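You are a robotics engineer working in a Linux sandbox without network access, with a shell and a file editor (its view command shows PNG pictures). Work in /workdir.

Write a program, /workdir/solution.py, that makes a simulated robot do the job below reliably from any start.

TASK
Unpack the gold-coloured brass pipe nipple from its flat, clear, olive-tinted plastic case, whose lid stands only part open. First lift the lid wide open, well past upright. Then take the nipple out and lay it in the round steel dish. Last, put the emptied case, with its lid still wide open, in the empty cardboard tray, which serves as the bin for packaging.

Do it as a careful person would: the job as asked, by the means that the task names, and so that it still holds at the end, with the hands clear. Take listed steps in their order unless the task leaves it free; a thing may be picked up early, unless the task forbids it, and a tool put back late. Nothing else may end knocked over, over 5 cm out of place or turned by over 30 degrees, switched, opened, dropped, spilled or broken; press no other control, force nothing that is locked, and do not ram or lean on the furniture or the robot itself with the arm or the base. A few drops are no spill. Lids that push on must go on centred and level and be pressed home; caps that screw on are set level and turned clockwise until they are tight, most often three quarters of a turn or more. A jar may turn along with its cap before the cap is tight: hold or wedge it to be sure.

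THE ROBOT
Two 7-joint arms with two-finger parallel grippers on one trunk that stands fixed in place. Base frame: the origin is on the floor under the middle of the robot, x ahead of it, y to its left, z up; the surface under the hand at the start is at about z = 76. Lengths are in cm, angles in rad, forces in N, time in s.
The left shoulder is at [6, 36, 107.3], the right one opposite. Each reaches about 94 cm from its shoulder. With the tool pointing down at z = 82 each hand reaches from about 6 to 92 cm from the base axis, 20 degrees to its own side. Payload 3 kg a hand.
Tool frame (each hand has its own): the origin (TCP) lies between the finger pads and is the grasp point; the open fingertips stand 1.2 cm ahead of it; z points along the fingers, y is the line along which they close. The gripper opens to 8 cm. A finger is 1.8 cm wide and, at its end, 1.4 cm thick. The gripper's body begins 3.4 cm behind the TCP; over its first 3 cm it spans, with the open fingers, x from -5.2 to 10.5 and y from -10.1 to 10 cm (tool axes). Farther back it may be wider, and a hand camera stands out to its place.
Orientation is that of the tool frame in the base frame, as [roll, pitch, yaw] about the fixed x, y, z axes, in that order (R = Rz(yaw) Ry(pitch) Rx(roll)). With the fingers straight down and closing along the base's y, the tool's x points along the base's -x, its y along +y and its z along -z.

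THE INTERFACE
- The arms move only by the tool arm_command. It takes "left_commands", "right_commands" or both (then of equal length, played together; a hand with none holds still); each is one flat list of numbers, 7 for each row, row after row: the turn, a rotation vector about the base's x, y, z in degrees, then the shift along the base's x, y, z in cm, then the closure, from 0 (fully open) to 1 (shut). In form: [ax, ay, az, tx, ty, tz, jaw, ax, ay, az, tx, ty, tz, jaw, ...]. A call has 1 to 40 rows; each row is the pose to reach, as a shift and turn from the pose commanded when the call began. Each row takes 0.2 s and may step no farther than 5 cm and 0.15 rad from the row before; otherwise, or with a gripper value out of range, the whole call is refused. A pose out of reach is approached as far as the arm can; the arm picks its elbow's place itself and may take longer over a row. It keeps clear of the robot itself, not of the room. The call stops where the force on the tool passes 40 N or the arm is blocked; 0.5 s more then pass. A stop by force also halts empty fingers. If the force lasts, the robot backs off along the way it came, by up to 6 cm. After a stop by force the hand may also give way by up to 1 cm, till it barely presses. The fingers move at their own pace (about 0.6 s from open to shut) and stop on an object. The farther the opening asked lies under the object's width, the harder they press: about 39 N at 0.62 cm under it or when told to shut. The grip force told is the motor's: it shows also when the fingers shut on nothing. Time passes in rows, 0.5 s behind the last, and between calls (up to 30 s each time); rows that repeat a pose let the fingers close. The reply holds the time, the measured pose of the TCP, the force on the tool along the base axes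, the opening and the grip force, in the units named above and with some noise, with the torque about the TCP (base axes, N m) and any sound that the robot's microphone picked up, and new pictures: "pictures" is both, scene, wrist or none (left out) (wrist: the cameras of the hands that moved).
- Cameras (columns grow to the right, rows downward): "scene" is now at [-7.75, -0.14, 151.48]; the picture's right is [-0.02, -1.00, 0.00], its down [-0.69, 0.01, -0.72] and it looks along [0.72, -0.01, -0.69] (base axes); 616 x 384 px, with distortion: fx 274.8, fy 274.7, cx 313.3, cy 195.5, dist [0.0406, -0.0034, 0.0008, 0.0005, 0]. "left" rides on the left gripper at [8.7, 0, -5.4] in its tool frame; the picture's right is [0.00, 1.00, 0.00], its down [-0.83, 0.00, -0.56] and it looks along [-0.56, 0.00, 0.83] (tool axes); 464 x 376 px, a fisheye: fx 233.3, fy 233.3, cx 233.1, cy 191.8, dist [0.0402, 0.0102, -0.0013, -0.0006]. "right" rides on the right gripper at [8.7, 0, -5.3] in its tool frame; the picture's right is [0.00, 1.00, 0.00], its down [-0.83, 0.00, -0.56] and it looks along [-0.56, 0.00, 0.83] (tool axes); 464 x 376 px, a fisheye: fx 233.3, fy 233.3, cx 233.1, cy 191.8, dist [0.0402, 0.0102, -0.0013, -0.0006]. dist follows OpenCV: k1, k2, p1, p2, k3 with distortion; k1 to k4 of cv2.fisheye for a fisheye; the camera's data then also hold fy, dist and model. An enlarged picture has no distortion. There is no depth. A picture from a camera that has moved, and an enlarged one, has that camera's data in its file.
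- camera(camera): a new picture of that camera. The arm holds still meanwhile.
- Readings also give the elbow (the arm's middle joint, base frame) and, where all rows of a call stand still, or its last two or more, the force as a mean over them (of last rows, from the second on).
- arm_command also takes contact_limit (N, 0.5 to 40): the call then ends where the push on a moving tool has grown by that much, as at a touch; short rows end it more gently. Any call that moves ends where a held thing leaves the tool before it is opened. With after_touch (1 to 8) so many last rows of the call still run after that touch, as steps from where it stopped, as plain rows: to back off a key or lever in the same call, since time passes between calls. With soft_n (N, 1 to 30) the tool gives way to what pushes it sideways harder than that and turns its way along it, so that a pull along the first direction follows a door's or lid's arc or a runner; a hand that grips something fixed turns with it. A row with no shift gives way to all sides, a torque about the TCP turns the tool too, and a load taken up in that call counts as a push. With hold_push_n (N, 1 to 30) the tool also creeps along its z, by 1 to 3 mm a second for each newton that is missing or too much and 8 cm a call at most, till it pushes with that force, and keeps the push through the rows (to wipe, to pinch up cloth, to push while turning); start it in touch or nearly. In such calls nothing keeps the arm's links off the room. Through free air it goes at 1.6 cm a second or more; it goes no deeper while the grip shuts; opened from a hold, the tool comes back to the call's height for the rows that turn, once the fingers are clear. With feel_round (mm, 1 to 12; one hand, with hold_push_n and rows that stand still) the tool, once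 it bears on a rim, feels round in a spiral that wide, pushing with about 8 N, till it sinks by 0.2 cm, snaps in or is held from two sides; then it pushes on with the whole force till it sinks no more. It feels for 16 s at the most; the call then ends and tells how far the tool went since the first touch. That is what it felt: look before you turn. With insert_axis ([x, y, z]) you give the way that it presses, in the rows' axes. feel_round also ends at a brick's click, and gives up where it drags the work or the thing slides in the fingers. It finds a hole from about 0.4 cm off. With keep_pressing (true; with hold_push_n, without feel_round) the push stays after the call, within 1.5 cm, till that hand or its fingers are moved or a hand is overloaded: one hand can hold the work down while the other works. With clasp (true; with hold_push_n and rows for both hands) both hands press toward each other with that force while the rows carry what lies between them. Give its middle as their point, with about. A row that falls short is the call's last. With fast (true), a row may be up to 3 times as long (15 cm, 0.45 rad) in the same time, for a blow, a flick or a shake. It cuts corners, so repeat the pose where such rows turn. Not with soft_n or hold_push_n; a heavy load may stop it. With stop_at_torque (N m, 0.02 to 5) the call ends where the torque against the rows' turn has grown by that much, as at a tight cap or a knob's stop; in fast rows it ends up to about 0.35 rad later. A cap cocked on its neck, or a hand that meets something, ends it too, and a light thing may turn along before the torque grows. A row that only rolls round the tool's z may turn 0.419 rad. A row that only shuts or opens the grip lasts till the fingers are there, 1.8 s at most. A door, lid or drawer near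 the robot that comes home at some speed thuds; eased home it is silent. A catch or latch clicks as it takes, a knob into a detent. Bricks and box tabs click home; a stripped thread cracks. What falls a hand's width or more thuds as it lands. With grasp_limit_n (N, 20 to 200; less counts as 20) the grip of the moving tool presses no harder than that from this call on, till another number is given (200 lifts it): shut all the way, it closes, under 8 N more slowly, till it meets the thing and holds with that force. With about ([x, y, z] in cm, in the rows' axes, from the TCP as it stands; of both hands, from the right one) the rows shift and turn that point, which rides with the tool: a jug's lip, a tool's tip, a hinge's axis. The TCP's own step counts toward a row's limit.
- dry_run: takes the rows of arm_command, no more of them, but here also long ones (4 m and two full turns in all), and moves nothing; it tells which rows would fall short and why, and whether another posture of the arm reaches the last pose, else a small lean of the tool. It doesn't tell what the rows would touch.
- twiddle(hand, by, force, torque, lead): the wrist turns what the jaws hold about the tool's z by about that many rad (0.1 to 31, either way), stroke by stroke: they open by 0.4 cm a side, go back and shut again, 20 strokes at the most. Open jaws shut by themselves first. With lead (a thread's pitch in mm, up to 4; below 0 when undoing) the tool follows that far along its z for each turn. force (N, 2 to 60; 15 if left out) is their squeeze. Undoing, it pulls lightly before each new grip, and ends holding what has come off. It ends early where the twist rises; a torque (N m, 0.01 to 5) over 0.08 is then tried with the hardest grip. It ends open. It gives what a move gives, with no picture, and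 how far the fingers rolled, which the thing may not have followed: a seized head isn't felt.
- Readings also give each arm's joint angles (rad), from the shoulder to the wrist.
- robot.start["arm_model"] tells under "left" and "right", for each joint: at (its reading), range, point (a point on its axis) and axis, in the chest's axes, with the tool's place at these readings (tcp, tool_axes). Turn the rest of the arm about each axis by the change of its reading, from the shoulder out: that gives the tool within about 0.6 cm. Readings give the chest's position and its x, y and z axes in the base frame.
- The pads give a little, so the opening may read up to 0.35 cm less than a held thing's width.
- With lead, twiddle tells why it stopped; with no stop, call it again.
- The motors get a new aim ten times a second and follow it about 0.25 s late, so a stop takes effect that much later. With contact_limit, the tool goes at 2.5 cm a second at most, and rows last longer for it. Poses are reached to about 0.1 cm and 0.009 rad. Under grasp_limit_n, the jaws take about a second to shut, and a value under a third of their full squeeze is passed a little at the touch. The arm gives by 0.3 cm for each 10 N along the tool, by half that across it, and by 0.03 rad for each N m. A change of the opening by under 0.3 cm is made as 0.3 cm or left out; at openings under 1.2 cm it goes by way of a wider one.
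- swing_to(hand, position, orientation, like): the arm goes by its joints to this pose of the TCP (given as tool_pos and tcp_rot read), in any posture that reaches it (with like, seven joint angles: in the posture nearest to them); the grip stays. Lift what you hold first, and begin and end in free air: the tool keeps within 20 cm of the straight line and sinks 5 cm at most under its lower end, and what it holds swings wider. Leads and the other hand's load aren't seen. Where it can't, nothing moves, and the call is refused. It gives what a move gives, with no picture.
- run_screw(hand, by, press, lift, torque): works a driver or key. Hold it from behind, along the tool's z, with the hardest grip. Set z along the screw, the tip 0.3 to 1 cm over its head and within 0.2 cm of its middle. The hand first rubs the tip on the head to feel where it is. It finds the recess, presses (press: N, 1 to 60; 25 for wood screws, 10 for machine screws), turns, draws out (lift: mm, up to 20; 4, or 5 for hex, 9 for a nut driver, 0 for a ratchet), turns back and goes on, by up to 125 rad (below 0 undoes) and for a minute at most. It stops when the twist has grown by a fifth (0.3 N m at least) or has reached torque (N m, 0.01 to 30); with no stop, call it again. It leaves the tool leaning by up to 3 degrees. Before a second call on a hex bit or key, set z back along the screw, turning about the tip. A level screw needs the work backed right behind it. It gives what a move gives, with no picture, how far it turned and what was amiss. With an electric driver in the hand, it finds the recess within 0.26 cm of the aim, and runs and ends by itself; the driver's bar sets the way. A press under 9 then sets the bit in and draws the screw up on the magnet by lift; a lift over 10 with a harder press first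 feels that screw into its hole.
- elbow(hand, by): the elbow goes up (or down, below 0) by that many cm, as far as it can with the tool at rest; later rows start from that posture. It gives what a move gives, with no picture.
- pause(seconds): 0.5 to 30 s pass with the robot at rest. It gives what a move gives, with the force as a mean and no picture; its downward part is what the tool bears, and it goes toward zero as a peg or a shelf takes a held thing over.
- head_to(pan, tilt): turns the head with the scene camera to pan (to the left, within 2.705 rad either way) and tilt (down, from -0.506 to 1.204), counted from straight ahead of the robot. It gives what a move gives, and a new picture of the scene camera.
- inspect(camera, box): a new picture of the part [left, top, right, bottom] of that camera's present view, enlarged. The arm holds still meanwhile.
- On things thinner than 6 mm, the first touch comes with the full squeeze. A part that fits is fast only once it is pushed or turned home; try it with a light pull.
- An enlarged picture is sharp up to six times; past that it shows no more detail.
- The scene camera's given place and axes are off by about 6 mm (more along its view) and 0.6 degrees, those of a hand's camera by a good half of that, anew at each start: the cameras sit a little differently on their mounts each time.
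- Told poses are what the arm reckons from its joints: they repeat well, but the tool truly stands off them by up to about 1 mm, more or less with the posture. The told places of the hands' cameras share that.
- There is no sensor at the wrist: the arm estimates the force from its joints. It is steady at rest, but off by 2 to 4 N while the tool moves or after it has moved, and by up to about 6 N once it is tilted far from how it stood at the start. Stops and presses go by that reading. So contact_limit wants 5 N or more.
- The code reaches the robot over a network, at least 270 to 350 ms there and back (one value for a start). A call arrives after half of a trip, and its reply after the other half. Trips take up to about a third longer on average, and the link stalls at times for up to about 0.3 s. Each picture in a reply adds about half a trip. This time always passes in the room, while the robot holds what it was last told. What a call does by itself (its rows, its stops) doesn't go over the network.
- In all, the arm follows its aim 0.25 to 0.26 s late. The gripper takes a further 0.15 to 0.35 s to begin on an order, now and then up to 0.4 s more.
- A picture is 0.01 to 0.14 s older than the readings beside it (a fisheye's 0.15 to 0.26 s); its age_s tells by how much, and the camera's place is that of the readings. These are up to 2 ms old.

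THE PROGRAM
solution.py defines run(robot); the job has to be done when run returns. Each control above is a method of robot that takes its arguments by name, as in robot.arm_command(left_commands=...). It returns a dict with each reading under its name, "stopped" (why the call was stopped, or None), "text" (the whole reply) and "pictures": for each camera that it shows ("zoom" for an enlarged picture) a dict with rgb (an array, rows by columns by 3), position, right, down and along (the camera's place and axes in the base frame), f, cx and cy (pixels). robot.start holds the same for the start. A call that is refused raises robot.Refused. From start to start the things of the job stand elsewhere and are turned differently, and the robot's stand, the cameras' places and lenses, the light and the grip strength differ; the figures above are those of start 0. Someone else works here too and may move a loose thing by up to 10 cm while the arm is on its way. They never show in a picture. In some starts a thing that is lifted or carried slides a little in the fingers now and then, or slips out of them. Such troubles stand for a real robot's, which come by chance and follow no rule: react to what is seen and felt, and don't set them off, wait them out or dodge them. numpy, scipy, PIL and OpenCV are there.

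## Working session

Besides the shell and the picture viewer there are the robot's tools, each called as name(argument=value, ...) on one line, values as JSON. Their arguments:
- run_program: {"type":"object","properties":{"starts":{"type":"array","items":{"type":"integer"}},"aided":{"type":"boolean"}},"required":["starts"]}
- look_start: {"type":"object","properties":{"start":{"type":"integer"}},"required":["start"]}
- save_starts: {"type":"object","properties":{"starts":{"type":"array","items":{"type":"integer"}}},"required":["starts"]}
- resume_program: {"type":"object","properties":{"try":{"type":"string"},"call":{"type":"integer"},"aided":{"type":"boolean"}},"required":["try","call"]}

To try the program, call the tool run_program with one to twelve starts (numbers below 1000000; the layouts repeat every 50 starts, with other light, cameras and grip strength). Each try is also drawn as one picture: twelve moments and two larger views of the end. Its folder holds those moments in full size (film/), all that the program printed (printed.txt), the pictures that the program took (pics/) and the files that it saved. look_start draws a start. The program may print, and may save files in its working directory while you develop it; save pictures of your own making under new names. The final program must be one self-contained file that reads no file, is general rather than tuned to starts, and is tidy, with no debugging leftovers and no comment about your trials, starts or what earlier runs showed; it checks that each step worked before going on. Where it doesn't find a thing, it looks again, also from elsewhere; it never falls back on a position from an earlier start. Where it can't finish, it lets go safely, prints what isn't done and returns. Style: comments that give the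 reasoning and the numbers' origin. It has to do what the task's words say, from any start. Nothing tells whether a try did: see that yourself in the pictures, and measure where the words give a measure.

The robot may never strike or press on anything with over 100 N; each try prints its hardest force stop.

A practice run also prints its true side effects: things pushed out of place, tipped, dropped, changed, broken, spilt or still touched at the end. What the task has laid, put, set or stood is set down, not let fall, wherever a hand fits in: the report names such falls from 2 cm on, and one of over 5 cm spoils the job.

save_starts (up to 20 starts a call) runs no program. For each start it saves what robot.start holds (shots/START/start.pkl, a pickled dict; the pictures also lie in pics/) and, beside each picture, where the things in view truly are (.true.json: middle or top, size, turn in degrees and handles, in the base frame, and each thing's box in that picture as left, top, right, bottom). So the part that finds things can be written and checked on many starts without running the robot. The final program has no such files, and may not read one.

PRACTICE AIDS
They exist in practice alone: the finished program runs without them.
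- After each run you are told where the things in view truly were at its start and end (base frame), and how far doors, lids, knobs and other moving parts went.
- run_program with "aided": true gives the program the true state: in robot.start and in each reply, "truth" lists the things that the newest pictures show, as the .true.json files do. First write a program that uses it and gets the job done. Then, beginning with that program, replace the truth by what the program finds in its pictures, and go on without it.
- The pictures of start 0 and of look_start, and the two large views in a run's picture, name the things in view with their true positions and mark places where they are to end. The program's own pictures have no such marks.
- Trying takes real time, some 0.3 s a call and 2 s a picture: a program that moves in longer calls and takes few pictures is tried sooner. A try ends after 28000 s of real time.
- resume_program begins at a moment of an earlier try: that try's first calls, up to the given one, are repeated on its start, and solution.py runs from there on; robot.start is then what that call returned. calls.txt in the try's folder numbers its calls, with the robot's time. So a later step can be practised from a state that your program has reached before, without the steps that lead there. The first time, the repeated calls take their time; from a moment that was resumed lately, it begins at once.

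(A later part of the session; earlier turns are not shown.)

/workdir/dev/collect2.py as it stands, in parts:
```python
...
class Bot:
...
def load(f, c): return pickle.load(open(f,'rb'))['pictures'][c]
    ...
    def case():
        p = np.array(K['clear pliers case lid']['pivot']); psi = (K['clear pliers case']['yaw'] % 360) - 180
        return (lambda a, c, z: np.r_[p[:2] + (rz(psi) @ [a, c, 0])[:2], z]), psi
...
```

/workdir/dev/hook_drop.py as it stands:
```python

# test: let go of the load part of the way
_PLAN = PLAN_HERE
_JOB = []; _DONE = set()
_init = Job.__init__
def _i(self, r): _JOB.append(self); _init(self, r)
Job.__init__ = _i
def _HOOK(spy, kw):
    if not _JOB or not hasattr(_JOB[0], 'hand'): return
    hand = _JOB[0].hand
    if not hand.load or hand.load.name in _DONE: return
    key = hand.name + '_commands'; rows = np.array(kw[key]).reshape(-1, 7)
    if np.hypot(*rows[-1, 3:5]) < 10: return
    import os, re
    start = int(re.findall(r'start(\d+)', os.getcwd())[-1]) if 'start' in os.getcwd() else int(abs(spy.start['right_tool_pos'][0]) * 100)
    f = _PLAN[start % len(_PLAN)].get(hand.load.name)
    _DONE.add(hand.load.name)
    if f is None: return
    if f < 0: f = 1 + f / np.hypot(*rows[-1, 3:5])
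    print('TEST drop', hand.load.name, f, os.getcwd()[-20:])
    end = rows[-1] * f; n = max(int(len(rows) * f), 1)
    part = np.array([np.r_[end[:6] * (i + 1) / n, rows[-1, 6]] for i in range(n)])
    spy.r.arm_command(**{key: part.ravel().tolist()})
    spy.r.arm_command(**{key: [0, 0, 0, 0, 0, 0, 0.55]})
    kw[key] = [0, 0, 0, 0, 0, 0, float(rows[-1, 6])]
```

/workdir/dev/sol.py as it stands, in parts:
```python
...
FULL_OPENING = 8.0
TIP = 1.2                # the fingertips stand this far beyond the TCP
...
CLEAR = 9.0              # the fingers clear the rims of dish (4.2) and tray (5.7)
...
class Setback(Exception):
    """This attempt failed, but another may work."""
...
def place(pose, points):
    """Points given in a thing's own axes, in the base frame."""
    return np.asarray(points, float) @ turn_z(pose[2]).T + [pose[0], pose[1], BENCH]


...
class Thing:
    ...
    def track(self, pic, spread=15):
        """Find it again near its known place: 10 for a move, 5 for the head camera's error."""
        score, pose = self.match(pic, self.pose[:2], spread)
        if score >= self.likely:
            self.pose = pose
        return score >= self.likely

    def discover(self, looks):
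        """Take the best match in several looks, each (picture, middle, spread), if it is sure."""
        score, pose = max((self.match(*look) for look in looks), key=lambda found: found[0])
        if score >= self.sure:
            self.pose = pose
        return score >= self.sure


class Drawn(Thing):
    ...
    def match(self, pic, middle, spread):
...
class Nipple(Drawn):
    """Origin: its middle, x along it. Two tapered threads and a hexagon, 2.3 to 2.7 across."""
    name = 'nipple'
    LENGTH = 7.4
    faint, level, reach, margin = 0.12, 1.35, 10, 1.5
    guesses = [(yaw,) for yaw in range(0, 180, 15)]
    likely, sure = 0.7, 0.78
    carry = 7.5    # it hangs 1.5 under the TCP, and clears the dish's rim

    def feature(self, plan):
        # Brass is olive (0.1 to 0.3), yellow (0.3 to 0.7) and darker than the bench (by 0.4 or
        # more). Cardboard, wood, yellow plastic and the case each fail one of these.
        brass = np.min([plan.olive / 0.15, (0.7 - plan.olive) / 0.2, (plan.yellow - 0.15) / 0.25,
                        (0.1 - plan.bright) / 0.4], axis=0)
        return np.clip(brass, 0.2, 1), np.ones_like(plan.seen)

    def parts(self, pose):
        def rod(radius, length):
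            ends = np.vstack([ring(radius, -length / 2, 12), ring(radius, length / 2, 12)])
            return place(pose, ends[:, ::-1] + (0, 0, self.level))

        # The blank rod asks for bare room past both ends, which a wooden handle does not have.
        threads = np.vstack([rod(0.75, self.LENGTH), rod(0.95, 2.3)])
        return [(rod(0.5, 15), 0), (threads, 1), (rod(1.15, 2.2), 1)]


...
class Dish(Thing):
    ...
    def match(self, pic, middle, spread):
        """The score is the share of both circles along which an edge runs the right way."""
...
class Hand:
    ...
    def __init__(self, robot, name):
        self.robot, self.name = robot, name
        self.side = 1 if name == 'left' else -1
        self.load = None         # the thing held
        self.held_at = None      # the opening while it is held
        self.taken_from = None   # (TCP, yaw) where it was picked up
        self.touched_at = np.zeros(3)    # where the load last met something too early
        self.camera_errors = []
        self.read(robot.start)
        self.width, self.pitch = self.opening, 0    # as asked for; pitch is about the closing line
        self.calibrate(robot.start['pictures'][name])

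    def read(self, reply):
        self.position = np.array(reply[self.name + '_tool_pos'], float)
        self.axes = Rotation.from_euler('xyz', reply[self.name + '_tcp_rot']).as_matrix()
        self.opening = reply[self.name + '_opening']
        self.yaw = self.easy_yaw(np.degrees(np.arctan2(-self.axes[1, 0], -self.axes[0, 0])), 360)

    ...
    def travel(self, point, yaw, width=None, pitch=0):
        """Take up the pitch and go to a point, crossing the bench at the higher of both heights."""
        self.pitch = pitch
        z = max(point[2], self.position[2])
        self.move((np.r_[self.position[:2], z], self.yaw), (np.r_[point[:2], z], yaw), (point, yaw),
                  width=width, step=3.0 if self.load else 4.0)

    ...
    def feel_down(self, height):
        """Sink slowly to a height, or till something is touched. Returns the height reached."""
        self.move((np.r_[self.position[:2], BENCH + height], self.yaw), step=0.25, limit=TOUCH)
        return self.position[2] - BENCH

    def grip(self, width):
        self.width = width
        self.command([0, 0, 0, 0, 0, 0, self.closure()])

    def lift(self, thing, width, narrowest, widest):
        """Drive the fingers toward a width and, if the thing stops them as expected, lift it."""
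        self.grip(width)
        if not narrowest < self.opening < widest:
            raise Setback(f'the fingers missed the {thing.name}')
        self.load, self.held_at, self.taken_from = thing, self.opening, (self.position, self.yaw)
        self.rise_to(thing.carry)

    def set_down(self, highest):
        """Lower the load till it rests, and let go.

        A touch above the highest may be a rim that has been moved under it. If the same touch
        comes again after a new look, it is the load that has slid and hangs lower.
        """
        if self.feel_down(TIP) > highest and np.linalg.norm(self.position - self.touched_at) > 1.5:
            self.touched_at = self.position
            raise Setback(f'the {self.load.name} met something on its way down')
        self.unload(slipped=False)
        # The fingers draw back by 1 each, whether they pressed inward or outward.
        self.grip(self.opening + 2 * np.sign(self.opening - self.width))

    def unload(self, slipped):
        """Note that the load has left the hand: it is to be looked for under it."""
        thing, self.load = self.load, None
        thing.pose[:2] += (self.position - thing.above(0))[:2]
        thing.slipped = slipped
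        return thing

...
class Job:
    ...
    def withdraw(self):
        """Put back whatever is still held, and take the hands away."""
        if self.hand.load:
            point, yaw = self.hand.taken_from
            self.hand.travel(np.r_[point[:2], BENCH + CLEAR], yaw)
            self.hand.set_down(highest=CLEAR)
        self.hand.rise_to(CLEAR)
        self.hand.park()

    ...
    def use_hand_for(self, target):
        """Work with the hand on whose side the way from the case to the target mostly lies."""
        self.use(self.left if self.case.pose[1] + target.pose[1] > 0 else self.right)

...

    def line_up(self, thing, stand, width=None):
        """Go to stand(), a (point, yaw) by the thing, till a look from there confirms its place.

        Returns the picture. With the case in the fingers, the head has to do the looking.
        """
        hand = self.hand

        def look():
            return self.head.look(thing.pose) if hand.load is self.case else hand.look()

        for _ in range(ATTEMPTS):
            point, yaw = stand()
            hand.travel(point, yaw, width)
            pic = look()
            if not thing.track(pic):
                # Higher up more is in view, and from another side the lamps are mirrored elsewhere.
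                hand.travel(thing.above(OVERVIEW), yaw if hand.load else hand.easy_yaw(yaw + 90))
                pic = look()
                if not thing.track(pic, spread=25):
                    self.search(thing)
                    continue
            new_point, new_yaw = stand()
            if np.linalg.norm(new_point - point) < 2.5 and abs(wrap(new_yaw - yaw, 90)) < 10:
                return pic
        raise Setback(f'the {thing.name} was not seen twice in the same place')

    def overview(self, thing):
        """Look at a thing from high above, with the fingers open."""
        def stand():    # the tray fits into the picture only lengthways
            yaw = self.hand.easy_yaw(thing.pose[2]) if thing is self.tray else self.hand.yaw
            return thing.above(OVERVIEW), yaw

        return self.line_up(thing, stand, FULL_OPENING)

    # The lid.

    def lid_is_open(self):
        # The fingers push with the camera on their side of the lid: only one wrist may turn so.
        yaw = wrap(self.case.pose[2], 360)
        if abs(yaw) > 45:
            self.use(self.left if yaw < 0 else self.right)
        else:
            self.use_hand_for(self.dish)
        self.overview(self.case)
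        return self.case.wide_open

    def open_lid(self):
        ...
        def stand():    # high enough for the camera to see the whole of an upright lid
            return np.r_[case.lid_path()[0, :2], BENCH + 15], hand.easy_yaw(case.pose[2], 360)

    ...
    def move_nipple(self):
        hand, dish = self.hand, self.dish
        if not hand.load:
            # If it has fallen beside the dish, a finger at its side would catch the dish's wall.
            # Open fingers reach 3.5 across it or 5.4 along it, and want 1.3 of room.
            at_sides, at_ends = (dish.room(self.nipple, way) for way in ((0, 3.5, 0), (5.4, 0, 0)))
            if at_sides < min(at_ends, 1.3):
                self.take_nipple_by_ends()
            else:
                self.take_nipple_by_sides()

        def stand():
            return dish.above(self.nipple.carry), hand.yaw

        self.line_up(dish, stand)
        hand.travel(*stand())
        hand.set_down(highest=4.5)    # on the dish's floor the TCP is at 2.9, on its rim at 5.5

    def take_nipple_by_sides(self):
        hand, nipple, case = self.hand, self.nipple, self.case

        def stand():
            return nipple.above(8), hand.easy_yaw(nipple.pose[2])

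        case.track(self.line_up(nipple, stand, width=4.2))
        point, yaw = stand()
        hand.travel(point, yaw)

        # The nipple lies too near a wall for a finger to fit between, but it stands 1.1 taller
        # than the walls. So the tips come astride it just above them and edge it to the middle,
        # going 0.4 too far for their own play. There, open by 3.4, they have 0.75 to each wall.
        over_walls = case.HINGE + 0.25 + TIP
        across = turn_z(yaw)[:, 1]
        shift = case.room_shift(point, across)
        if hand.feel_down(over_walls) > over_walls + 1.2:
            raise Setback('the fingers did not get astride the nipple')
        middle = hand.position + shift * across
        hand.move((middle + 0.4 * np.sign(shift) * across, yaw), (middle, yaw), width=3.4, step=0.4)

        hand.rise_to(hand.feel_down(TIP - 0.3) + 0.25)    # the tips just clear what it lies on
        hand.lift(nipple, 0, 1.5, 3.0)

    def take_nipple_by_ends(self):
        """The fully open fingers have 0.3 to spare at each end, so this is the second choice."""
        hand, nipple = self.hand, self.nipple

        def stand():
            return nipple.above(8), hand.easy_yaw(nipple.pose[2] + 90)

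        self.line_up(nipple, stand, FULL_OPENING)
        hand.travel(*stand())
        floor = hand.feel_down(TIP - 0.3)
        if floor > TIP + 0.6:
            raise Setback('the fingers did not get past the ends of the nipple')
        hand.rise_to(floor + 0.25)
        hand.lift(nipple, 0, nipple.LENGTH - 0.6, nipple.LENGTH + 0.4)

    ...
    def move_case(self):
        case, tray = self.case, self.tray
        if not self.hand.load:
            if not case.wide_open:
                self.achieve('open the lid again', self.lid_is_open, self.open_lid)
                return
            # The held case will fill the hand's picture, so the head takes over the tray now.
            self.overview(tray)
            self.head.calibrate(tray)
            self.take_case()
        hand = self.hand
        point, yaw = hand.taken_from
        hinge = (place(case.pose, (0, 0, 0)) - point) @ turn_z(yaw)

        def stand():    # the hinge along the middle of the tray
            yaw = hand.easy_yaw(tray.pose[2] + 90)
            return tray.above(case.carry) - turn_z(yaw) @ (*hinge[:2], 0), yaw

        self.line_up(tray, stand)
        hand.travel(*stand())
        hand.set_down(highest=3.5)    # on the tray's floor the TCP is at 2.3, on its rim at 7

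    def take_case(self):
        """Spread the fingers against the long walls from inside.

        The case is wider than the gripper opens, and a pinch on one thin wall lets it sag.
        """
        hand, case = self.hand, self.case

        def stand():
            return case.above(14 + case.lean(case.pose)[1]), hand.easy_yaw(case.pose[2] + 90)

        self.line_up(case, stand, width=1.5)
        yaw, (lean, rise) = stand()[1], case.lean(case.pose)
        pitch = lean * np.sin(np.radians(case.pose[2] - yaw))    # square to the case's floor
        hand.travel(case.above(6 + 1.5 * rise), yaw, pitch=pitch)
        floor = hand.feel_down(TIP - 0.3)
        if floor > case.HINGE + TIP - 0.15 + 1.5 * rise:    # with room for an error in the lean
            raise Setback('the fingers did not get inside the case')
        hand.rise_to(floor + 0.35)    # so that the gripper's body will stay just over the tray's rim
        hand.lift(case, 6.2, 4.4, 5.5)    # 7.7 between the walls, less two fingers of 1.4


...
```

View /workdir/runs/020_start122/film.png

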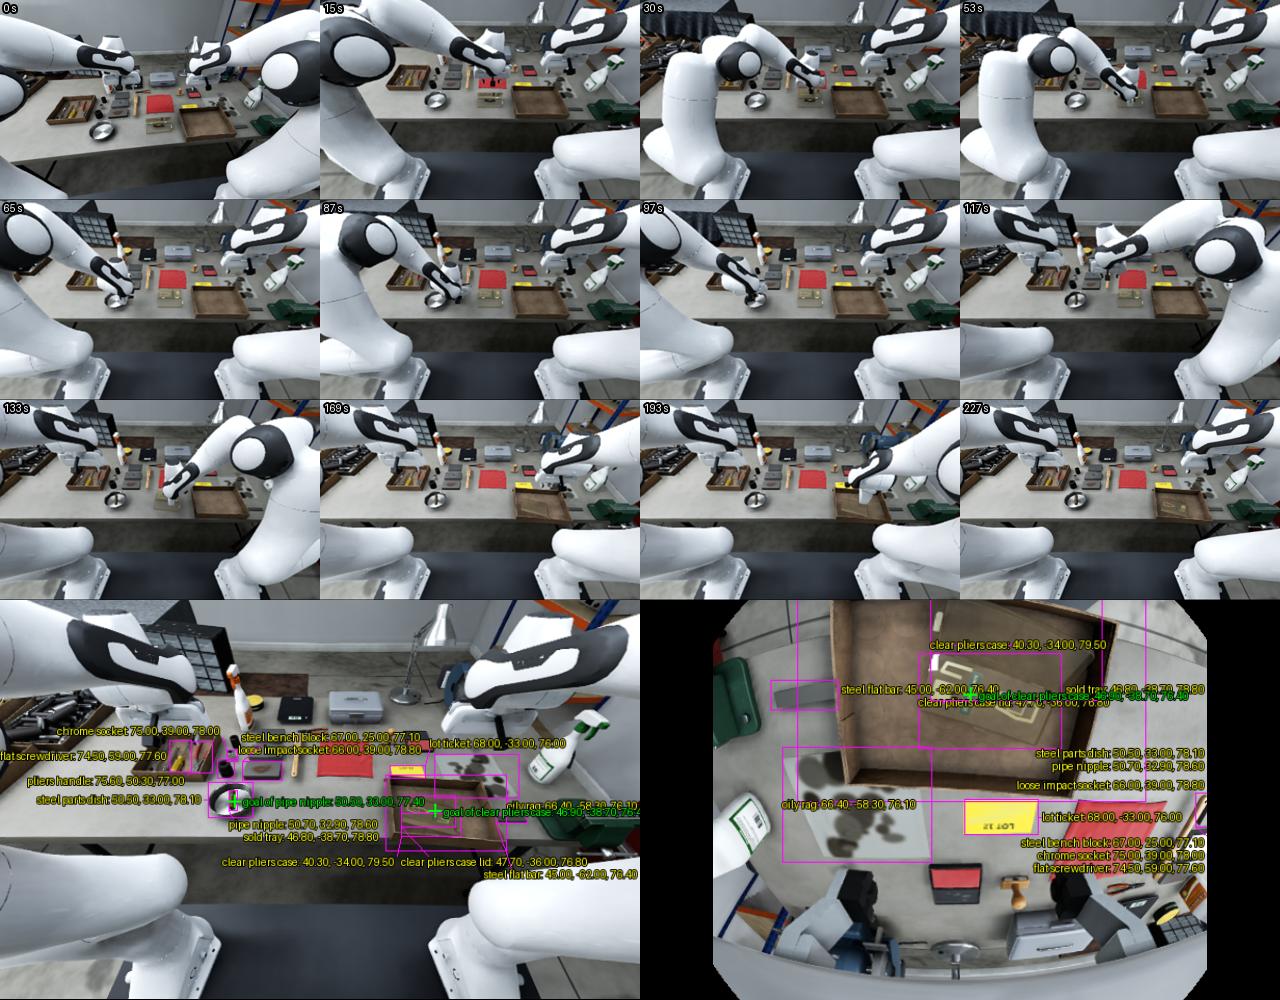

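```bash
cd /workdir && python - <<'E'
s=open('dev/sol.py').read()
def rep(a,b,n=1):
    global s
    assert s.count(a)==n,(a,s.count(a))
    s=s.replace(a,b)

# Thing: a check that it has stayed
rep('''    def discover(self, looks):
''','''    def stayed(self, pic):
        """Whether the picture shows it within 2 of its known place."""
        score, pose = self.match(pic, self.pose[:2], 5)
        return score >= self.likely and np.linalg.norm(pose[:2] - self.pose[:2]) < 2

    def discover(self, looks):
''')
rep("    LENGTH = 7.4\n","    LENGTH = 7.7\n")
rep("rod(0.75, self.LENGTH)","rod(0.75, self.LENGTH - 0.3)")

# Hand
rep('''        self.touched_at = np.zeros(3)    # where the load last met something too early
''','''        self.doubted_at = np.zeros(3)
''')
rep('''        self.grip(width)
        if not narrowest < self.opening < widest:
            raise''','''        width_before = self.width
        self.grip(width)
        if not narrowest < self.opening < widest:
            self.grip(width_before)    # let go of whatever else they caught
            raise''')
i=s.index('    def set_down(self, highest):'); j=s.index('    def unload(self, slipped):')
s=s[:i]+'''    def doubt(self, reason):
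        """Break off, unless a fresh look has led back to the very place of the last doubt.

        Then nothing has been moved: a picture was poor, or the load has slid and hangs lower.
        """
        if np.linalg.norm(self.position - self.doubted_at) > 1.5:
            self.doubted_at = self.position
            raise Setback(reason)

    def let_go(self):
        self.unload(slipped=False)
        # The fingers draw back by 1 each, whether they pressed inward or outward.
        self.grip(self.opening + 2 * np.sign(self.opening - self.width))

'''+s[j:]

# Job
rep('''            self.hand.set_down(highest=CLEAR)
''','''            self.hand.feel_down(TIP)
            self.hand.let_go()
''')
rep('''    def line_up(self, thing, stand, width=None):
        """Go to stand(), a (point, yaw) by the thing, till a look from there confirms its place.

        Returns the picture. With the case in the fingers, the head has to do the looking.
        """
        hand = self.hand

        def look():
            return self.head.look(thing.pose) if hand.load is self.case else hand.look()

''','''    def look_at(self, thing):
        """With the case in the fingers, the head has to do the looking."""
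        return self.head.look(thing.pose) if self.hand.load is self.case else self.hand.look()

    def line_up(self, thing, stand, width=None):
        """Go to stand(), a (point, yaw) by the thing, till a look from there confirms its place.

        Returns the picture.
        """
        hand = self.hand
''')
rep("pic = look()","pic = self.look_at(thing)",2)
rep('''        return self.line_up(thing, stand, FULL_OPENING)

''','''        return self.line_up(thing, stand, FULL_OPENING)

    def set_down(self, target, stand, highest):
        """Lower the load into the target till it rests, and let go if it has gone right in."""
        hand = self.hand
        self.line_up(target, stand)
        hand.travel(*stand())
        if hand.feel_down(TIP) > highest or not target.stayed(self.look_at(target)):
            hand.doubt(f'the {hand.load.name} did not seem to rest in the {target.name}')
        hand.let_go()

''')
rep('''        self.line_up(dish, stand)
        hand.travel(*stand())
        hand.set_down(highest=4.5)    # on the dish's floor the TCP is at 2.9, on its rim at 5.5
''','''        self.set_down(dish, stand, highest=4.5)    # on its floor the TCP is at 2.9, on its rim 5.5
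''')
rep('''        self.line_up(tray, stand)
        hand.travel(*stand())
        hand.set_down(highest=3.5)    # on the tray's floor the TCP is at 2.3, on its rim at 7
''','''        self.set_down(tray, stand, highest=3.5)    # on its floor the TCP is at 2.3, on its rim 7
''')
rep('''        hand.lift(nipple, 0, 1.5, 3.0)
''','''        hand.lift(nipple, 0, 2.05, 3.0)    # by the hexagon in its middle; a thread reads 1.9
''')
rep("have 0.3 to spare at each end","have 0.15 to spare at each end")
rep("nipple.LENGTH - 0.6, nipple.LENGTH + 0.4)","nipple.LENGTH - 0.6, FULL_OPENING)")
rep('''        hand.lift(case, 6.2''','''        if not case.stayed(hand.look()):    # the lid's hollow would feel just the same
            hand.doubt('the case did not seem to lie round the fingers')
        hand.lift(case, 6.2''')
rep('''        else:
            self.use_hand_for(self.dish)
        self.overview(self.case)
''','''        else:
            self.use_hand_for(self.dish if self.nipple.pose is None else self.tray)
        self.overview(self.case)
''')
open('dev/sol.py','w').write(s)
E
cat > dev/hook_move.py <<'E'

# test: the believed place is spoiled right after the last look, as if the thing had been moved then
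_PLAN = PLAN_HERE
_DONE = set()
_line_up = Job.line_up
def _l(self, thing, stand, width=None):
    import os, re, inspect
    pic = _line_up(self, thing, stand, width)
    step = inspect.stack()[1].function
    step = {'open_lid': 'lid', 'take_nipple_by_sides': 'nipple', 'take_case': 'case', 'set_down': thing.name}.get(step)
    shift = _PLAN[int(re.findall(r'start(\d+)', os.getcwd())[-1]) % len(_PLAN)].get(step)
    if shift and step not in _DONE:
        _DONE.add(step); print('TEST moved', step, shift); _TR.append(f'TEST moved {step} {shift}')
        thing.pose[:2] -= shift
        if step == 'nipple':
            self.case.track(pic); self.case.pose[:2] -= shift
            pic = dict(pic); pic['position'] = pic['position'] - np.r_[shift, 0]
    return pic
Job.line_up = _l
E
(cat dev/sol.py dev/debug_tail.py; sed "s/PLAN_HERE/[dict(nipple=-10.3)]/" dev/hook_drop.py) > solution.py
```

```text
(no output)
```

run_program(starts=[122,124,126], aided=true)

```text
start 122: the program ran to its end; ended at 209 s after 101 calls; force stops 0; side effects: none; picture: runs/021_start122/film.png
truly, at the start (base frame, cm): clear pliers case lid middle [53.3, -5.0, 81.6], turned to 71.0 degrees (shut 0.0, open 170.0); pipe nipple middle [51.7, -5.1, 77.4], turned -90.0 degrees; dish top [50.5, 33.0, 77.4], turned 36.0 degrees; clear pliers case middle [49.8, -5.4, 76.7], turned -180.0 degrees; sold tray top [50.0, -38.0, 76.5], turned 0.0 degrees; sold tray middle [50.0, -38.0, 78.9], turned 0.0 degrees; lot ticket middle [68.0, -33.0, 76.0], turned -90.0 degrees; coin middle [63.0, -24.0, 76.1], turned -90.0 degrees; steel bench block middle [67.0, 25.0, 77.1], turned -90.0 degrees; wire brush middle [75.0, 12.0, 78.0], turned 0.0 degrees; steel parts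 dish middle [50.5, 33.0, 78.1], turned 36.0 degrees; machinist riser block middle [78.0, 25.0, 77.1], turned -90.0 degrees; rubber stamp middle [86.0, -28.0, 79.9], turned -90.0 degrees; loose impact socket middle [66.0, 39.0, 78.8], turned -90.0 degrees; oily rag middle [66.9, -58.3, 76.1], its own corners [[55.1, -46.3, 76.1], [55.0, -70.1, 76.1], [78.3, -70.6, 76.1], [79.0, -46.6, 76.1]], 100% lying open; ink pad middle [87.0, -41.0, 76.8], turned -90.0 degrees
truly, at the end (base frame, cm): clear pliers case lid middle [53.8, -38.6, 77.9], turned to 170.0 degrees (shut 0.0, open 170.0); pipe nipple middle [51.1, 34.0, 78.6], turned -132.0 degrees; dish top [50.5, 33.0, 77.4], turned 36.0 degrees; clear pliers case middle [45.5, -38.8, 77.1], turned 179.0 degrees; sold tray top [50.0, -38.0, 76.5], turned 0.0 degrees; sold tray middle [50.0, -38.0, 78.8], turned 0.0 degrees; steel parts dish middle [50.5, 33.0, 78.1], turned 36.0 degrees; loose impact socket middle [66.0, 39.0, 78.8], turned -90.0 degrees; lot ticket middle [68.0, -33.0, 76.0], turned -90.0 degrees; coin middle [63.0, -24.0, 76.1], turned -90.0 degrees; steel bench block middle [67.0, 25.0, 77.1], turned -90.0 degrees; steel flat bar middle [45.0, -62.0, 76.4], turned -90.0 degrees; chrome socket middle [75.0, 39.0, 78.0], turned -90.0 degrees; oily rag middle [66.9, -58.3, 76.1], its own corners [[55.1, -46.3, 76.1], [55.0, -70.1, 76.1], [78.3, -70.6, 76.1], [79.0, -46.6, 76.1]], 100% lying open; flat screwdriver middle [74.5, 59.0, 77.6], turned 0.0 degrees; pliers handle middle [75.6, 50.3, 77.0], turned to 0.8 degrees (shut 0.0, open 32.0)
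truly, parts that move: clear pliers case lid turns from 0 (shut) to 170 (open) degrees: 71 at the start, 71 to 170 on the way, 170 at the end; pliers handle turns from 0 (shut) to 32 (open) degrees: 0.8 at the start, 0.8 to 1.2 on the way, 0.8 at the end
TEST drop nipple 0.7290502216251453 ir/runs/021_start122
While trying to lay the nipple in the dish: the nipple slipped from the fingers.
While trying to lay the nipple in the dish: the nipple did not seem to rest in the dish.
While trying to put the open case in the tray: the case did not seem to lie round the fingers.
Done: the nipple lies in the dish and the open case in the tray.

start 124: the program ran to its end; ended at 217 s after 101 calls; force stops 0; side effects: none; picture: runs/021_start124/film.png
truly, at the start (base frame, cm): clear pliers case lid middle [48.3, 5.0, 81.6], turned to 71.0 degrees (shut 0.0, open 170.0); pipe nipple middle [46.7, 4.9, 77.4], turned -90.0 degrees; dish top [43.1, 51.7, 77.4], turned -34.0 degrees; clear pliers case middle [44.8, 4.6, 76.7], turned -180.0 degrees; sold tray top [45.0, -28.0, 76.5], turned 0.0 degrees; steel bench block middle [62.0, 35.0, 77.1], turned -90.0 degrees; loose impact socket middle [61.0, 49.0, 78.8], turned -90.0 degrees; machinist riser block middle [73.0, 35.0, 77.1], turned -90.0 degrees; wire brush middle [70.0, 22.0, 78.0], turned 0.0 degrees; steel parts dish middle [43.1, 51.7, 78.1], turned -34.0 degrees; coin middle [58.0, -14.0, 76.1], turned -90.0 degrees; chrome socket middle [70.0, 49.0, 78.0], turned -90.0 degrees; lot ticket middle [63.0, -23.0, 76.0], turned -90.0 degrees; sold tray middle [45.0, -28.0, 78.9], turned 0.0 degrees; greasy socket middle [78.0, 49.0, 78.5], turned -90.0 degrees; rubber stamp middle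 [81.0, -18.0, 79.9], turned -90.0 degrees
truly, at the end (base frame, cm): clear pliers case lid middle [48.5, -28.1, 77.9], turned to 170.0 degrees (shut 0.0, open 170.0); pipe nipple middle [43.1, 51.5, 78.6], turned -127.0 degrees; dish top [43.1, 51.7, 77.4], turned -34.0 degrees; clear pliers case middle [40.3, -28.3, 77.1], turned 179.0 degrees; sold tray top [45.0, -28.0, 76.5], turned 0.0 degrees; loose impact socket middle [61.0, 49.0, 78.8], turned -90.0 degrees; sold tray middle [45.0, -28.0, 78.8], turned 0.0 degrees; steel bench block middle [62.0, 35.0, 77.1], turned -90.0 degrees; steel parts dish middle [43.1, 51.7, 78.1], turned -34.0 degrees; oily rag middle [61.9, -48.3, 76.1], its own corners [[50.1, -36.3, 76.1], [50.0, -60.1, 76.1], [73.3, -60.6, 76.1], [74.0, -36.6, 76.1]], 100% lying open; steel flat bar middle [40.0, -52.0, 76.4], turned -90.0 degrees; oil sprayer trigger middle [57.3, -73.0, 98.5], turned to -0.0 degrees (shut 0.0, open 20.0); chrome socket middle [70.0, 49.0, 78.0], turned -90.0 degrees; lot ticket middle [63.0, -23.0, 76.0], turned -90.0 degrees; machinist riser block middle [73.0, 35.0, 77.1], turned -90.0 degrees; greasy socket middle [78.0, 49.0, 78.5], turned -90.0 degrees
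truly, parts that move: clear pliers case lid turns from 0 (shut) to 170 (open) degrees: 71 at the start, 71 to 170 on the way, 170 at the end; oil sprayer trigger turns from 0 (shut) to 20 (open) degrees: -0 at the start, -0 to -0 on the way, -0 at the end; vice jaw slides from 0 (shut) to 80 (open) mm: 0 at the start, 0 to 0 on the way, 0 at the end; pliers handle turns from 0 (shut) to 32 (open) degrees: 1.2 at the start, 0.8 to 1.2 on the way, 0.8 at the end
TEST drop nipple 0.781435597456875 ir/runs/021_start124
While trying to lay the nipple in the dish: the nipple slipped from the fingers.
While trying to lay the nipple in the dish: the nipple did not seem to rest in the dish.
While trying to put the open case in the tray: the case did not seem to lie round the fingers.
Done: the nipple lies in the dish and the open case in the tray.

start 126: the program ran to its end; ended at 205 s after 101 calls; force stops 1, the hardest at 40 N; side effects: none; picture: runs/021_start126/film.png
truly, at the start (base frame, cm): clear pliers case lid middle [53.3, -5.0, 81.6], turned to 71.0 degrees (shut 0.0, open 170.0); pipe nipple middle [51.7, -5.1, 77.4], turned -90.0 degrees; dish top [51.0, 30.7, 77.4], turned 173.0 degrees; clear pliers case middle [49.8, -5.4, 76.7], turned -180.0 degrees; sold tray top [50.0, -38.0, 76.5], turned 0.0 degrees; steel parts dish middle [51.0, 30.7, 78.1], turned 173.0 degrees; lot ticket middle [68.0, -33.0, 76.0], turned -90.0 degrees; sold tray middle [50.0, -38.0, 78.9], turned 0.0 degrees; steel bench block middle [67.0, 25.0, 77.1], turned -90.0 degrees; loose impact socket middle [66.0, 39.0, 78.8], turned -90.0 degrees; rubber stamp middle [86.0, -28.0, 79.9], turned -90.0 degrees; wire brush middle [75.0, 12.0,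 78.0], turned 0.0 degrees; machinist riser block middle [78.0, 25.0, 77.1], turned -90.0 degrees; microfibre cloth middle [76.2, -8.2, 76.3], its own corners [[64.8, 3.6, 76.3], [64.3, -18.8, 76.3], [86.9, -19.5, 76.3], [87.4, 2.9, 76.4]], 100% lying open; ink pad middle [87.0, -41.0, 76.8], turned -90.0 degrees; chrome socket middle [75.0, 39.0, 78.0], turned -90.0 degrees
truly, at the end (base frame, cm): clear pliers case lid middle [53.7, -38.2, 77.9], turned to 170.0 degrees (shut 0.0, open 170.0); pipe nipple middle [51.4, 30.3, 78.6], turned -63.0 degrees; dish top [51.0, 30.7, 77.4], turned 173.0 degrees; clear pliers case middle [45.5, -38.4, 77.1], turned 178.0 degrees; sold tray top [50.0, -38.0, 76.5], turned 0.0 degrees; sold tray middle [50.0, -38.0, 78.8], turned 0.0 degrees; steel parts dish middle [51.0, 30.7, 78.1], turned 173.0 degrees; loose impact socket middle [66.0, 39.0, 78.8], turned -90.0 degrees; lot ticket middle [68.0, -33.0, 76.0], turned -90.0 degrees; steel bench block middle [67.0, 25.0, 77.1], turned -90.0 degrees; steel flat bar middle [45.0, -62.0, 76.4], turned -90.0 degrees; chrome socket middle [75.0, 39.0, 78.0], turned -90.0 degrees; oily rag middle [67.0, -58.3, 76.1], its own corners [[55.1, -46.3, 76.1], [55.0, -70.1, 76.1], [78.4, -70.6, 76.1], [79.0, -46.6, 76.1]], 100% lying open; flat screwdriver middle [74.5, 59.0, 77.6], turned 0.0 degrees; pliers handle middle [75.6, 50.3, 77.0], turned to 0.8 degrees (shut 0.0, open 32.0); combination pliers middle [74.4, 52.6, 76.9], turned 0.0 degrees
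truly, parts that move: clear pliers case lid turns from 0 (shut) to 170 (open) degrees: 71 at the start, 71 to 170 on the way, 170 at the end; pliers handle turns from 0 (shut) to 32 (open) degrees: 0.8 at the start, 0.8 to 1.2 on the way, 0.8 at the end
TEST drop nipple 0.7156399582286364 ir/runs/021_start126
While trying to lay the nipple in the dish: the nipple slipped from the fingers.
While trying to lay the nipple in the dish: the nipple did not seem to rest in the dish.
While trying to put the open case in the tray: the case did not seem to lie round the fingers.
Done: the nipple lies in the dish and the open case in the tray.
```

```bash
cd /workdir; wc -l dev/sol.py; sed -n 1,330p dev/sol.py
```

```text
894 dev/sol.py
"""Open the clear case, lay its brass nipple in the steel dish and bin the empty case.

Seeing: a picture is redrawn as a top view of the bench, and a simple drawing of the wanted
thing is moved over it till both agree. The head camera finds things; a hand camera measures
them again just before each touch, since they may have been moved meanwhile.
Doing: every step is "look whether it is done, and if not, do it", so a miss or a slip just
leads to another look and another attempt. Whatever ends in a touch is done by feel.

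Lengths are in cm and angles in degrees. A pose is [x, y, yaw] on the bench, and a height
counts from the bench top.
"""
import cv2
import numpy as np
from scipy import fft, optimize, signal
from scipy.spatial.transform import Rotation

# The robot, from its description.
BENCH = 76.0
FINGERS_DOWN = np.diag([-1.0, 1.0, -1.0])
FULL_OPENING = 8.0
TIP = 1.2                # the fingertips stand this far beyond the TCP
HALF_FINGER = 0.9
MAX_ROWS = 40
ROW_TURN = 7.0           # a row may turn 8.6 degrees
TOUCH = 7.0              # N; the force estimate is up to 4 N off in motion

# Heights of the TCP.
PARK = 29.0              # the head sees the bench under the arms
OVERVIEW = 22.0          # the hand camera has the whole tray in view
CLEAR = 9.0              # the fingers clear the rims of dish (4.2) and tray (5.7)

ATTEMPTS = 5


class Setback(Exception):
    """This attempt failed, but another may work."""


class Unfinished(Exception):
    """The job cannot be completed."""


# ---------------------------------------------------------------------------- geometry

def turn_z(yaw):
    return Rotation.from_euler('z', yaw, degrees=True).as_matrix()


def wrap(angle, period):
    return (angle + period / 2) % period - period / 2


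def place(pose, points):
    """Points given in a thing's own axes, in the base frame."""
    return np.asarray(points, float) @ turn_z(pose[2]).T + [pose[0], pose[1], BENCH]


def box(xs, ys, zs):
    return np.array([(x, y, z) for x in xs for y in ys for z in zs], float)


def ring(radius, z, corners):
    t = np.linspace(0, 2 * np.pi, corners, endpoint=False)
    return np.c_[radius * np.cos(t), radius * np.sin(t), np.full(corners, z)]


def project(pic, points):
    """Pixels of base-frame points. The head's tangential distortion, under a pixel, is left out."""
    offset = np.asarray(points, float) - pic['position']
    x, y, z = offset @ pic['right'], offset @ pic['down'], offset @ pic['along']
    if pic.get('model') == 'fisheye':
        r = np.hypot(x, y) + 1e-9
        t = np.arctan2(r, z)
        gain = t * np.polyval([*pic['dist'][::-1], 1], t * t) / r
    else:
        z = np.maximum(z, 1e-3)
        k1, k2 = pic['dist'][:2] if pic.get('model') else (0, 0)
        gain = np.polyval([k2, k1, 1], np.minimum((x * x + y * y) / (z * z), 4)) / z
    return np.stack([pic['cx'] + pic['f'] * x * gain,
                     pic['cy'] + pic.get('fy', pic['f']) * y * gain], -1)


def fill_hull(canvas, pixels, tone):
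    """Paint the convex hull of the pixels, to a sixteenth of a pixel."""
    hull = cv2.convexHull(np.round(pixels * 16).astype(np.int32))
    cv2.fillConvexPoly(canvas, hull, int(255 * tone), cv2.LINE_AA, 4)


# ---------------------------------------------------------------------------- seeing

class Plan:
    """A picture redrawn as a top view, true to scale at one height over the bench.

    Colours are log ratios, counted from those of the bench that fills most of the view,
    so that neither the light nor a camera's colour cast matters.
    """

    def __init__(self, pic, middle, half, cell, height):
        self.eye, self.cell, self.z = np.asarray(pic['position']), cell, BENCH + height
        self.corner = np.asarray(middle[:2]) - half
        counts = np.ceil(2 * np.broadcast_to(half, 2) / cell)
        x, y = np.meshgrid(*(c + cell * np.arange(n) for c, n in zip(self.corner, counts)))
        pixels = project(pic, np.dstack([x, y, np.full_like(x, self.z)])).astype(np.float32)

        size = np.array(pic['rgb'].shape[1::-1])
        self.seen = ((pixels > 2) & (pixels < size - 3)).all(-1)
        if pic.get('model') == 'fisheye':
            # The fingers fill the lowest third of a hand's picture, and its corners are black.
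            self.seen &= pixels[..., 1] < 0.65 * size[1]
            self.seen &= np.linalg.norm(pixels - size / 2, axis=-1) < 0.54 * size[0]
        self.seen &= self.draw([(points, 1) for points in pic['in_the_way']]) == 0

        smooth = cv2.GaussianBlur(pic['rgb'].astype(np.float32), (0, 0), 1)
        rgb = cv2.remap(smooth, pixels, None, cv2.INTER_LINEAR)
        self.white, self.dark = rgb.min(-1) > 225, rgb.max(-1) < 25    # these have no colour
        r, g, b = np.log(rgb + 4).transpose(2, 0, 1)
        self.olive = self.level(2 * g - r - b, 50)
        self.yellow = self.level(r - b, 50)
        self.bright = self.level((r + g + b) / 3, 50)
        self.red = self.level(r - g, 20)    # the tray may fill more than half of the view

    def level(self, values, percent):
        return values - np.percentile(values[self.seen], percent) if self.seen.any() else values

    def draw(self, parts):
        """How convex parts, each (corners, tone), look in this plan; later ones cover earlier."""
        canvas = np.zeros(self.seen.shape, np.uint8)
        for points, tone in parts:
            rays = points - self.eye
            stretch = (self.z - self.eye[2]) / np.minimum(rays[:, 2:], -1)
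            fill_hull(canvas, (self.eye[:2] + rays[:, :2] * stretch - self.corner) / self.cell, tone)
        return canvas.astype(np.float32) / 255

    def widen(self, mask, by):
        distance = cv2.distanceTransform((~mask).astype(np.uint8), cv2.DIST_L2, 3)
        return distance * self.cell <= by

    def window(self, parts, margin):
        return self.widen(self.draw([(points, 1) for points, _ in parts]) > 0, margin)


class Thing:
    """Something on the bench. A kind of thing gives:

      match(pic, middle, spread)  the best (score, pose) within the spread of the middle
      likely, sure                the least score near its known place, and anywhere on the bench
    """
    pose = None
    slipped = False    # it lies as it fell from the fingers

    def above(self, height):
        return place(self.pose, (0, 0, height))

    def own(self, point):
        """A base-frame point in this thing's own axes."""
        return (point - place(self.pose, (0, 0, 0))) @ turn_z(self.pose[2])

    def track(self, pic, spread=15):
        """Find it again near its known place: 10 for a move, 5 for the head camera's error."""
        score, pose = self.match(pic, self.pose[:2], spread)
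        if score >= self.likely:
            self.pose = pose
        return score >= self.likely

    def stayed(self, pic):
        """Whether the picture shows it within 2 of its known place."""
        score, pose = self.match(pic, self.pose[:2], 5)
        return score >= self.likely and np.linalg.norm(pose[:2] - self.pose[:2]) < 2

    def discover(self, looks):
        """Take the best match in several looks, each (picture, middle, spread), if it is sure."""
        score, pose = max((self.match(*look) for look in looks), key=lambda found: found[0])
        if score >= self.sure:
            self.pose = pose
        return score >= self.sure


class Drawn(Thing):
    """A thing that is found by matching a drawing of it to a plan, coarse to fine. It gives:

      feature(plan)  what sets it off from the bench, and where that can be trusted
      parts(pose)    how it looks in that feature
      faint          a standard deviation of the feature that the real thing exceeds
      level, reach   the height of its plan, and the room that it takes round its origin
      margin         how much bare bench round it is matched too
      guesses        the rest of the pose, after x and y, from which a search starts
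    """
    steps = (0.4, 0.4, 4)    # first steps of the fine fit

    def match(self, pic, middle, spread):
        cell = self.reach / 40
        plan = Plan(pic, middle, spread + self.reach, cell, self.level)
        poses = [np.r_[middle, guess] for guess in self.guesses]
        # The second round draws it where the first found it, and so in the right perspective.
        for keep in (6, 3):
            poses = self.slide(plan, poses, middle, spread)[:keep]
        _, pose = max((self.refine(plan, pose) for pose in poses), key=lambda found: found[0])
        return self.refine(Plan(pic, pose, self.reach, cell / 3, self.level), pose)

    def slide(self, plan, poses, middle, spread):
        """Each pose shifted to where it matches best, the best first; all shifts at once by FFT."""
        feature, trusted = self.feature(plan)
        used = (trusted & plan.seen).astype(np.float32)
        shape = [fft.next_fast_len(n, True) for n in used.shape]
        shifts_y, shifts_x = (plan.cell * fft.fftfreq(n, 1 / n) for n in shape)
        image = [fft.rfft2(used * feature ** k, shape) for k in range(3)]
        found = []
        for pose in poses:
            parts = self.parts(pose)
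            drawn, window = plan.draw(parts), plan.window(parts, self.margin)
            model = [fft.rfft2(window * drawn ** k, shape).conj() for k in range(3)]
            sums = [fft.irfft2(image[i] * model[j], shape)
                    for i, j in ((0, 0), (1, 0), (2, 0), (0, 1), (0, 2), (1, 1))]
            score = self.correlation(*sums) * self.credit(sums[0], window)
            xs, ys = pose[0] + shifts_x, pose[1] + shifts_y
            score *= np.outer(abs(ys - middle[1]) <= spread, abs(xs - middle[0]) <= spread)
            row, column = np.unravel_index(score.argmax(), shape)
            found.append((score.max(), np.r_[xs[column], ys[row], pose[2:]]))
        return [pose for _, pose in sorted(found, key=lambda one: -one[0])]

    def refine(self, plan, start):
        feature, trusted = self.feature(plan)
        window = plan.window(self.parts(start), self.margin)
        used = window & trusted & plan.seen
        f = feature[used].astype(float)

        def misfit(pose):
            d = plan.draw(self.parts(pose))[used].astype(float)
            return -self.correlation(len(f), f.sum(), f @ f, d.sum(), d @ d, f @ d)

        simplex = np.vstack([start, start + np.diag(self.steps[:len(start)])])
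        best = optimize.minimize(misfit, start, method='Nelder-Mead', options=dict(
            initial_simplex=simplex, xatol=0.03, fatol=1e-3, maxfev=200))
        return -best.fun * self.credit(len(f), window), best.x

    def correlation(self, n, f, ff, d, dd, fd):
        """Of a feature f and a drawing d, from their sums over n cells; less for a faint patch."""
        n = np.maximum(n, 1)
        variances = np.maximum(ff - f * f / n, self.faint ** 2 * n) * np.maximum(dd - d * d / n, n / 100)
        return (fd - f * d / n) / np.sqrt(variances)

    @staticmethod
    def credit(cells_used, window):
        """A match counts for less when under half of the thing is in sight."""
        return np.minimum(2 * cells_used / max(window.sum(), 1), 1)


class Case(Drawn):
    """Origin: the middle of the hinge, x toward the lid.

    Its pose goes on with the lid's angle and, if it leans on something, with its turn about x.
    The sizes and the places of the lid's prints are measured in top views of the case.
    """
    name = 'case'
    DEPTH, LENGTH, HINGE = 8.2, 17.4, 1.4    # of each half; the walls end at the hinge's height
    PANEL = 0.7                              # the lid's panel lies this far behind its edges
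    STOP = 170                               # the lid opens no farther
    faint, level, reach, margin = 0.02, 1.0, 14, 1.5
    steps = (0.4, 0.4, 4, 8, 3)
    likely, sure = 0.7, 0.75
    carry = 9.0                              # it hangs 1.7 under the TCP, and clears the tray's rim

    @property
    def guesses(self):
        # A case that slips on the way may land with one end on the tray's rim: asin(5.5 / 17.4).
        postures = [(70,), (120,), (165,)] + ([(165, -20), (165, 20)] if self.slipped else [])
        return [(yaw, *posture) for yaw in range(0, 360, 15) for posture in postures]

    def lean(self, pose):
        """Its turn about x, within what the tray's rim allows, and how far its middle is raised."""
        angle = pose[4] if len(pose) > 4 and 10 < abs(pose[4]) < 40 else 0
        return angle, self.LENGTH / 2 * abs(np.sin(np.radians(angle)))

    @property
    def wide_open(self):
        return self.pose[3] > self.STOP - 20

    def above(self, height):
        return place(self.pose, (-self.DEPTH / 2, 0, height))

    def feature(self, plan):
        # The plastic tints whatever lies under it: by 0.06 in the floor, 0.12 in walls and lid,
        # and over 0.2 in the prints. Mirrored lamps and strong colours would swamp that.
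        lamps = plan.white | (plan.level(plan.bright, 90) > 0.15) & (plan.olive < 0.05)
        brass_or_wood = (plan.yellow > 0.3) & (plan.red > 0.1) & (plan.olive > 0.1)
        swamped = lamps | plan.dark | brass_or_wood | (plan.olive > 0.6) | (plan.red > 0.5)
        return np.clip(plan.olive, -0.04, 0.25), ~plan.widen(swamped, 0.4)

    def parts(self, pose):
        ends, sides = (-self.LENGTH / 2, self.LENGTH / 2), (0.1 - self.DEPTH, -0.1)
        up = (0, self.HINGE)
        base = [(box(sides, ends, up), 0.25)]
        base += [(box([x], ends, up), 0.45) for x in sides]
        base += [(box(sides, [y], up), 0.45) for y in ends]

        # In the lid's axes: away from the hinge, along it, and toward the lid's outside.
        panel = [self.PANEL]
        lid = [(box((0.1, self.DEPTH - 0.1), ends, (0, 0.9)), 0.55),
               (box((0.6, 6.7), (-3.35, -1.8), panel), 1.0),    # green label
               (box((3.2, 6.0), (-7.4, -5.0), panel), 1.0),     # yellow square
               (box((0.6, 1.1), (-7.1, -3.4), panel), 0.9)]     # yellow hook
        pliers = [(3.5, -0.3, 0), (1.9, 3.9, 0), (2.4, 6.8, 0), (4.6, 6.8, 0), (4.9, 3.9, 0)]
        pen = ring(0.25, self.PANEL, 4)
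        lid += [(np.vstack([pen + pliers[i - 1], pen + pliers[i]]), 0.9) for i in range(5)]
        t = np.radians(np.clip(pose[3], 0, self.STOP))
        swing = np.array([(-np.cos(t), 0, np.sin(t)), (0, 1, 0), (np.sin(t), 0, np.cos(t))])
        lid = [(points @ swing + (0, 0, self.HINGE), tone) for points, tone in lid]
        lean, rise = self.lean(pose)
        tilt = Rotation.from_euler('x', lean, degrees=True).as_matrix()
        return [(place(pose, points @ tilt.T + (0, 0, rise)), tone) for points, tone in base + lid]

    def lid_path(self):
        """Places of the TCP along which shut fingers swing the lid round its hinge.

        Up to upright, the fingers' side bears on the lid's edge, with the tips 2 below it.
        Then the tips bear on the panel, 6.3 from the hinge, and stop just short of the lid's
        stop. The path begins 2.5 clear of the lid.
        """
        path = []
        for t in np.radians(np.linspace(self.pose[3], self.STOP - 2, 10)):
            cos, sin = np.cos(t), np.sin(t)
            if cos > 0:
                x, z = -self.DEPTH * cos, max(self.DEPTH * sin - 2, 0)
            else:
                x, z = self.PANEL * sin - 6.3 * cos, self.PANEL * cos + 6.3 * sin
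            path.append((x - HALF_FINGER, 0, self.HINGE + z + TIP))
        return place(self.pose, [np.subtract(path[0], (2.5, 0, 0)), *path])

    def room_shift(self, point, direction):
        """How far to go along a direction for the most room between the walls; 0 outside them."""
```

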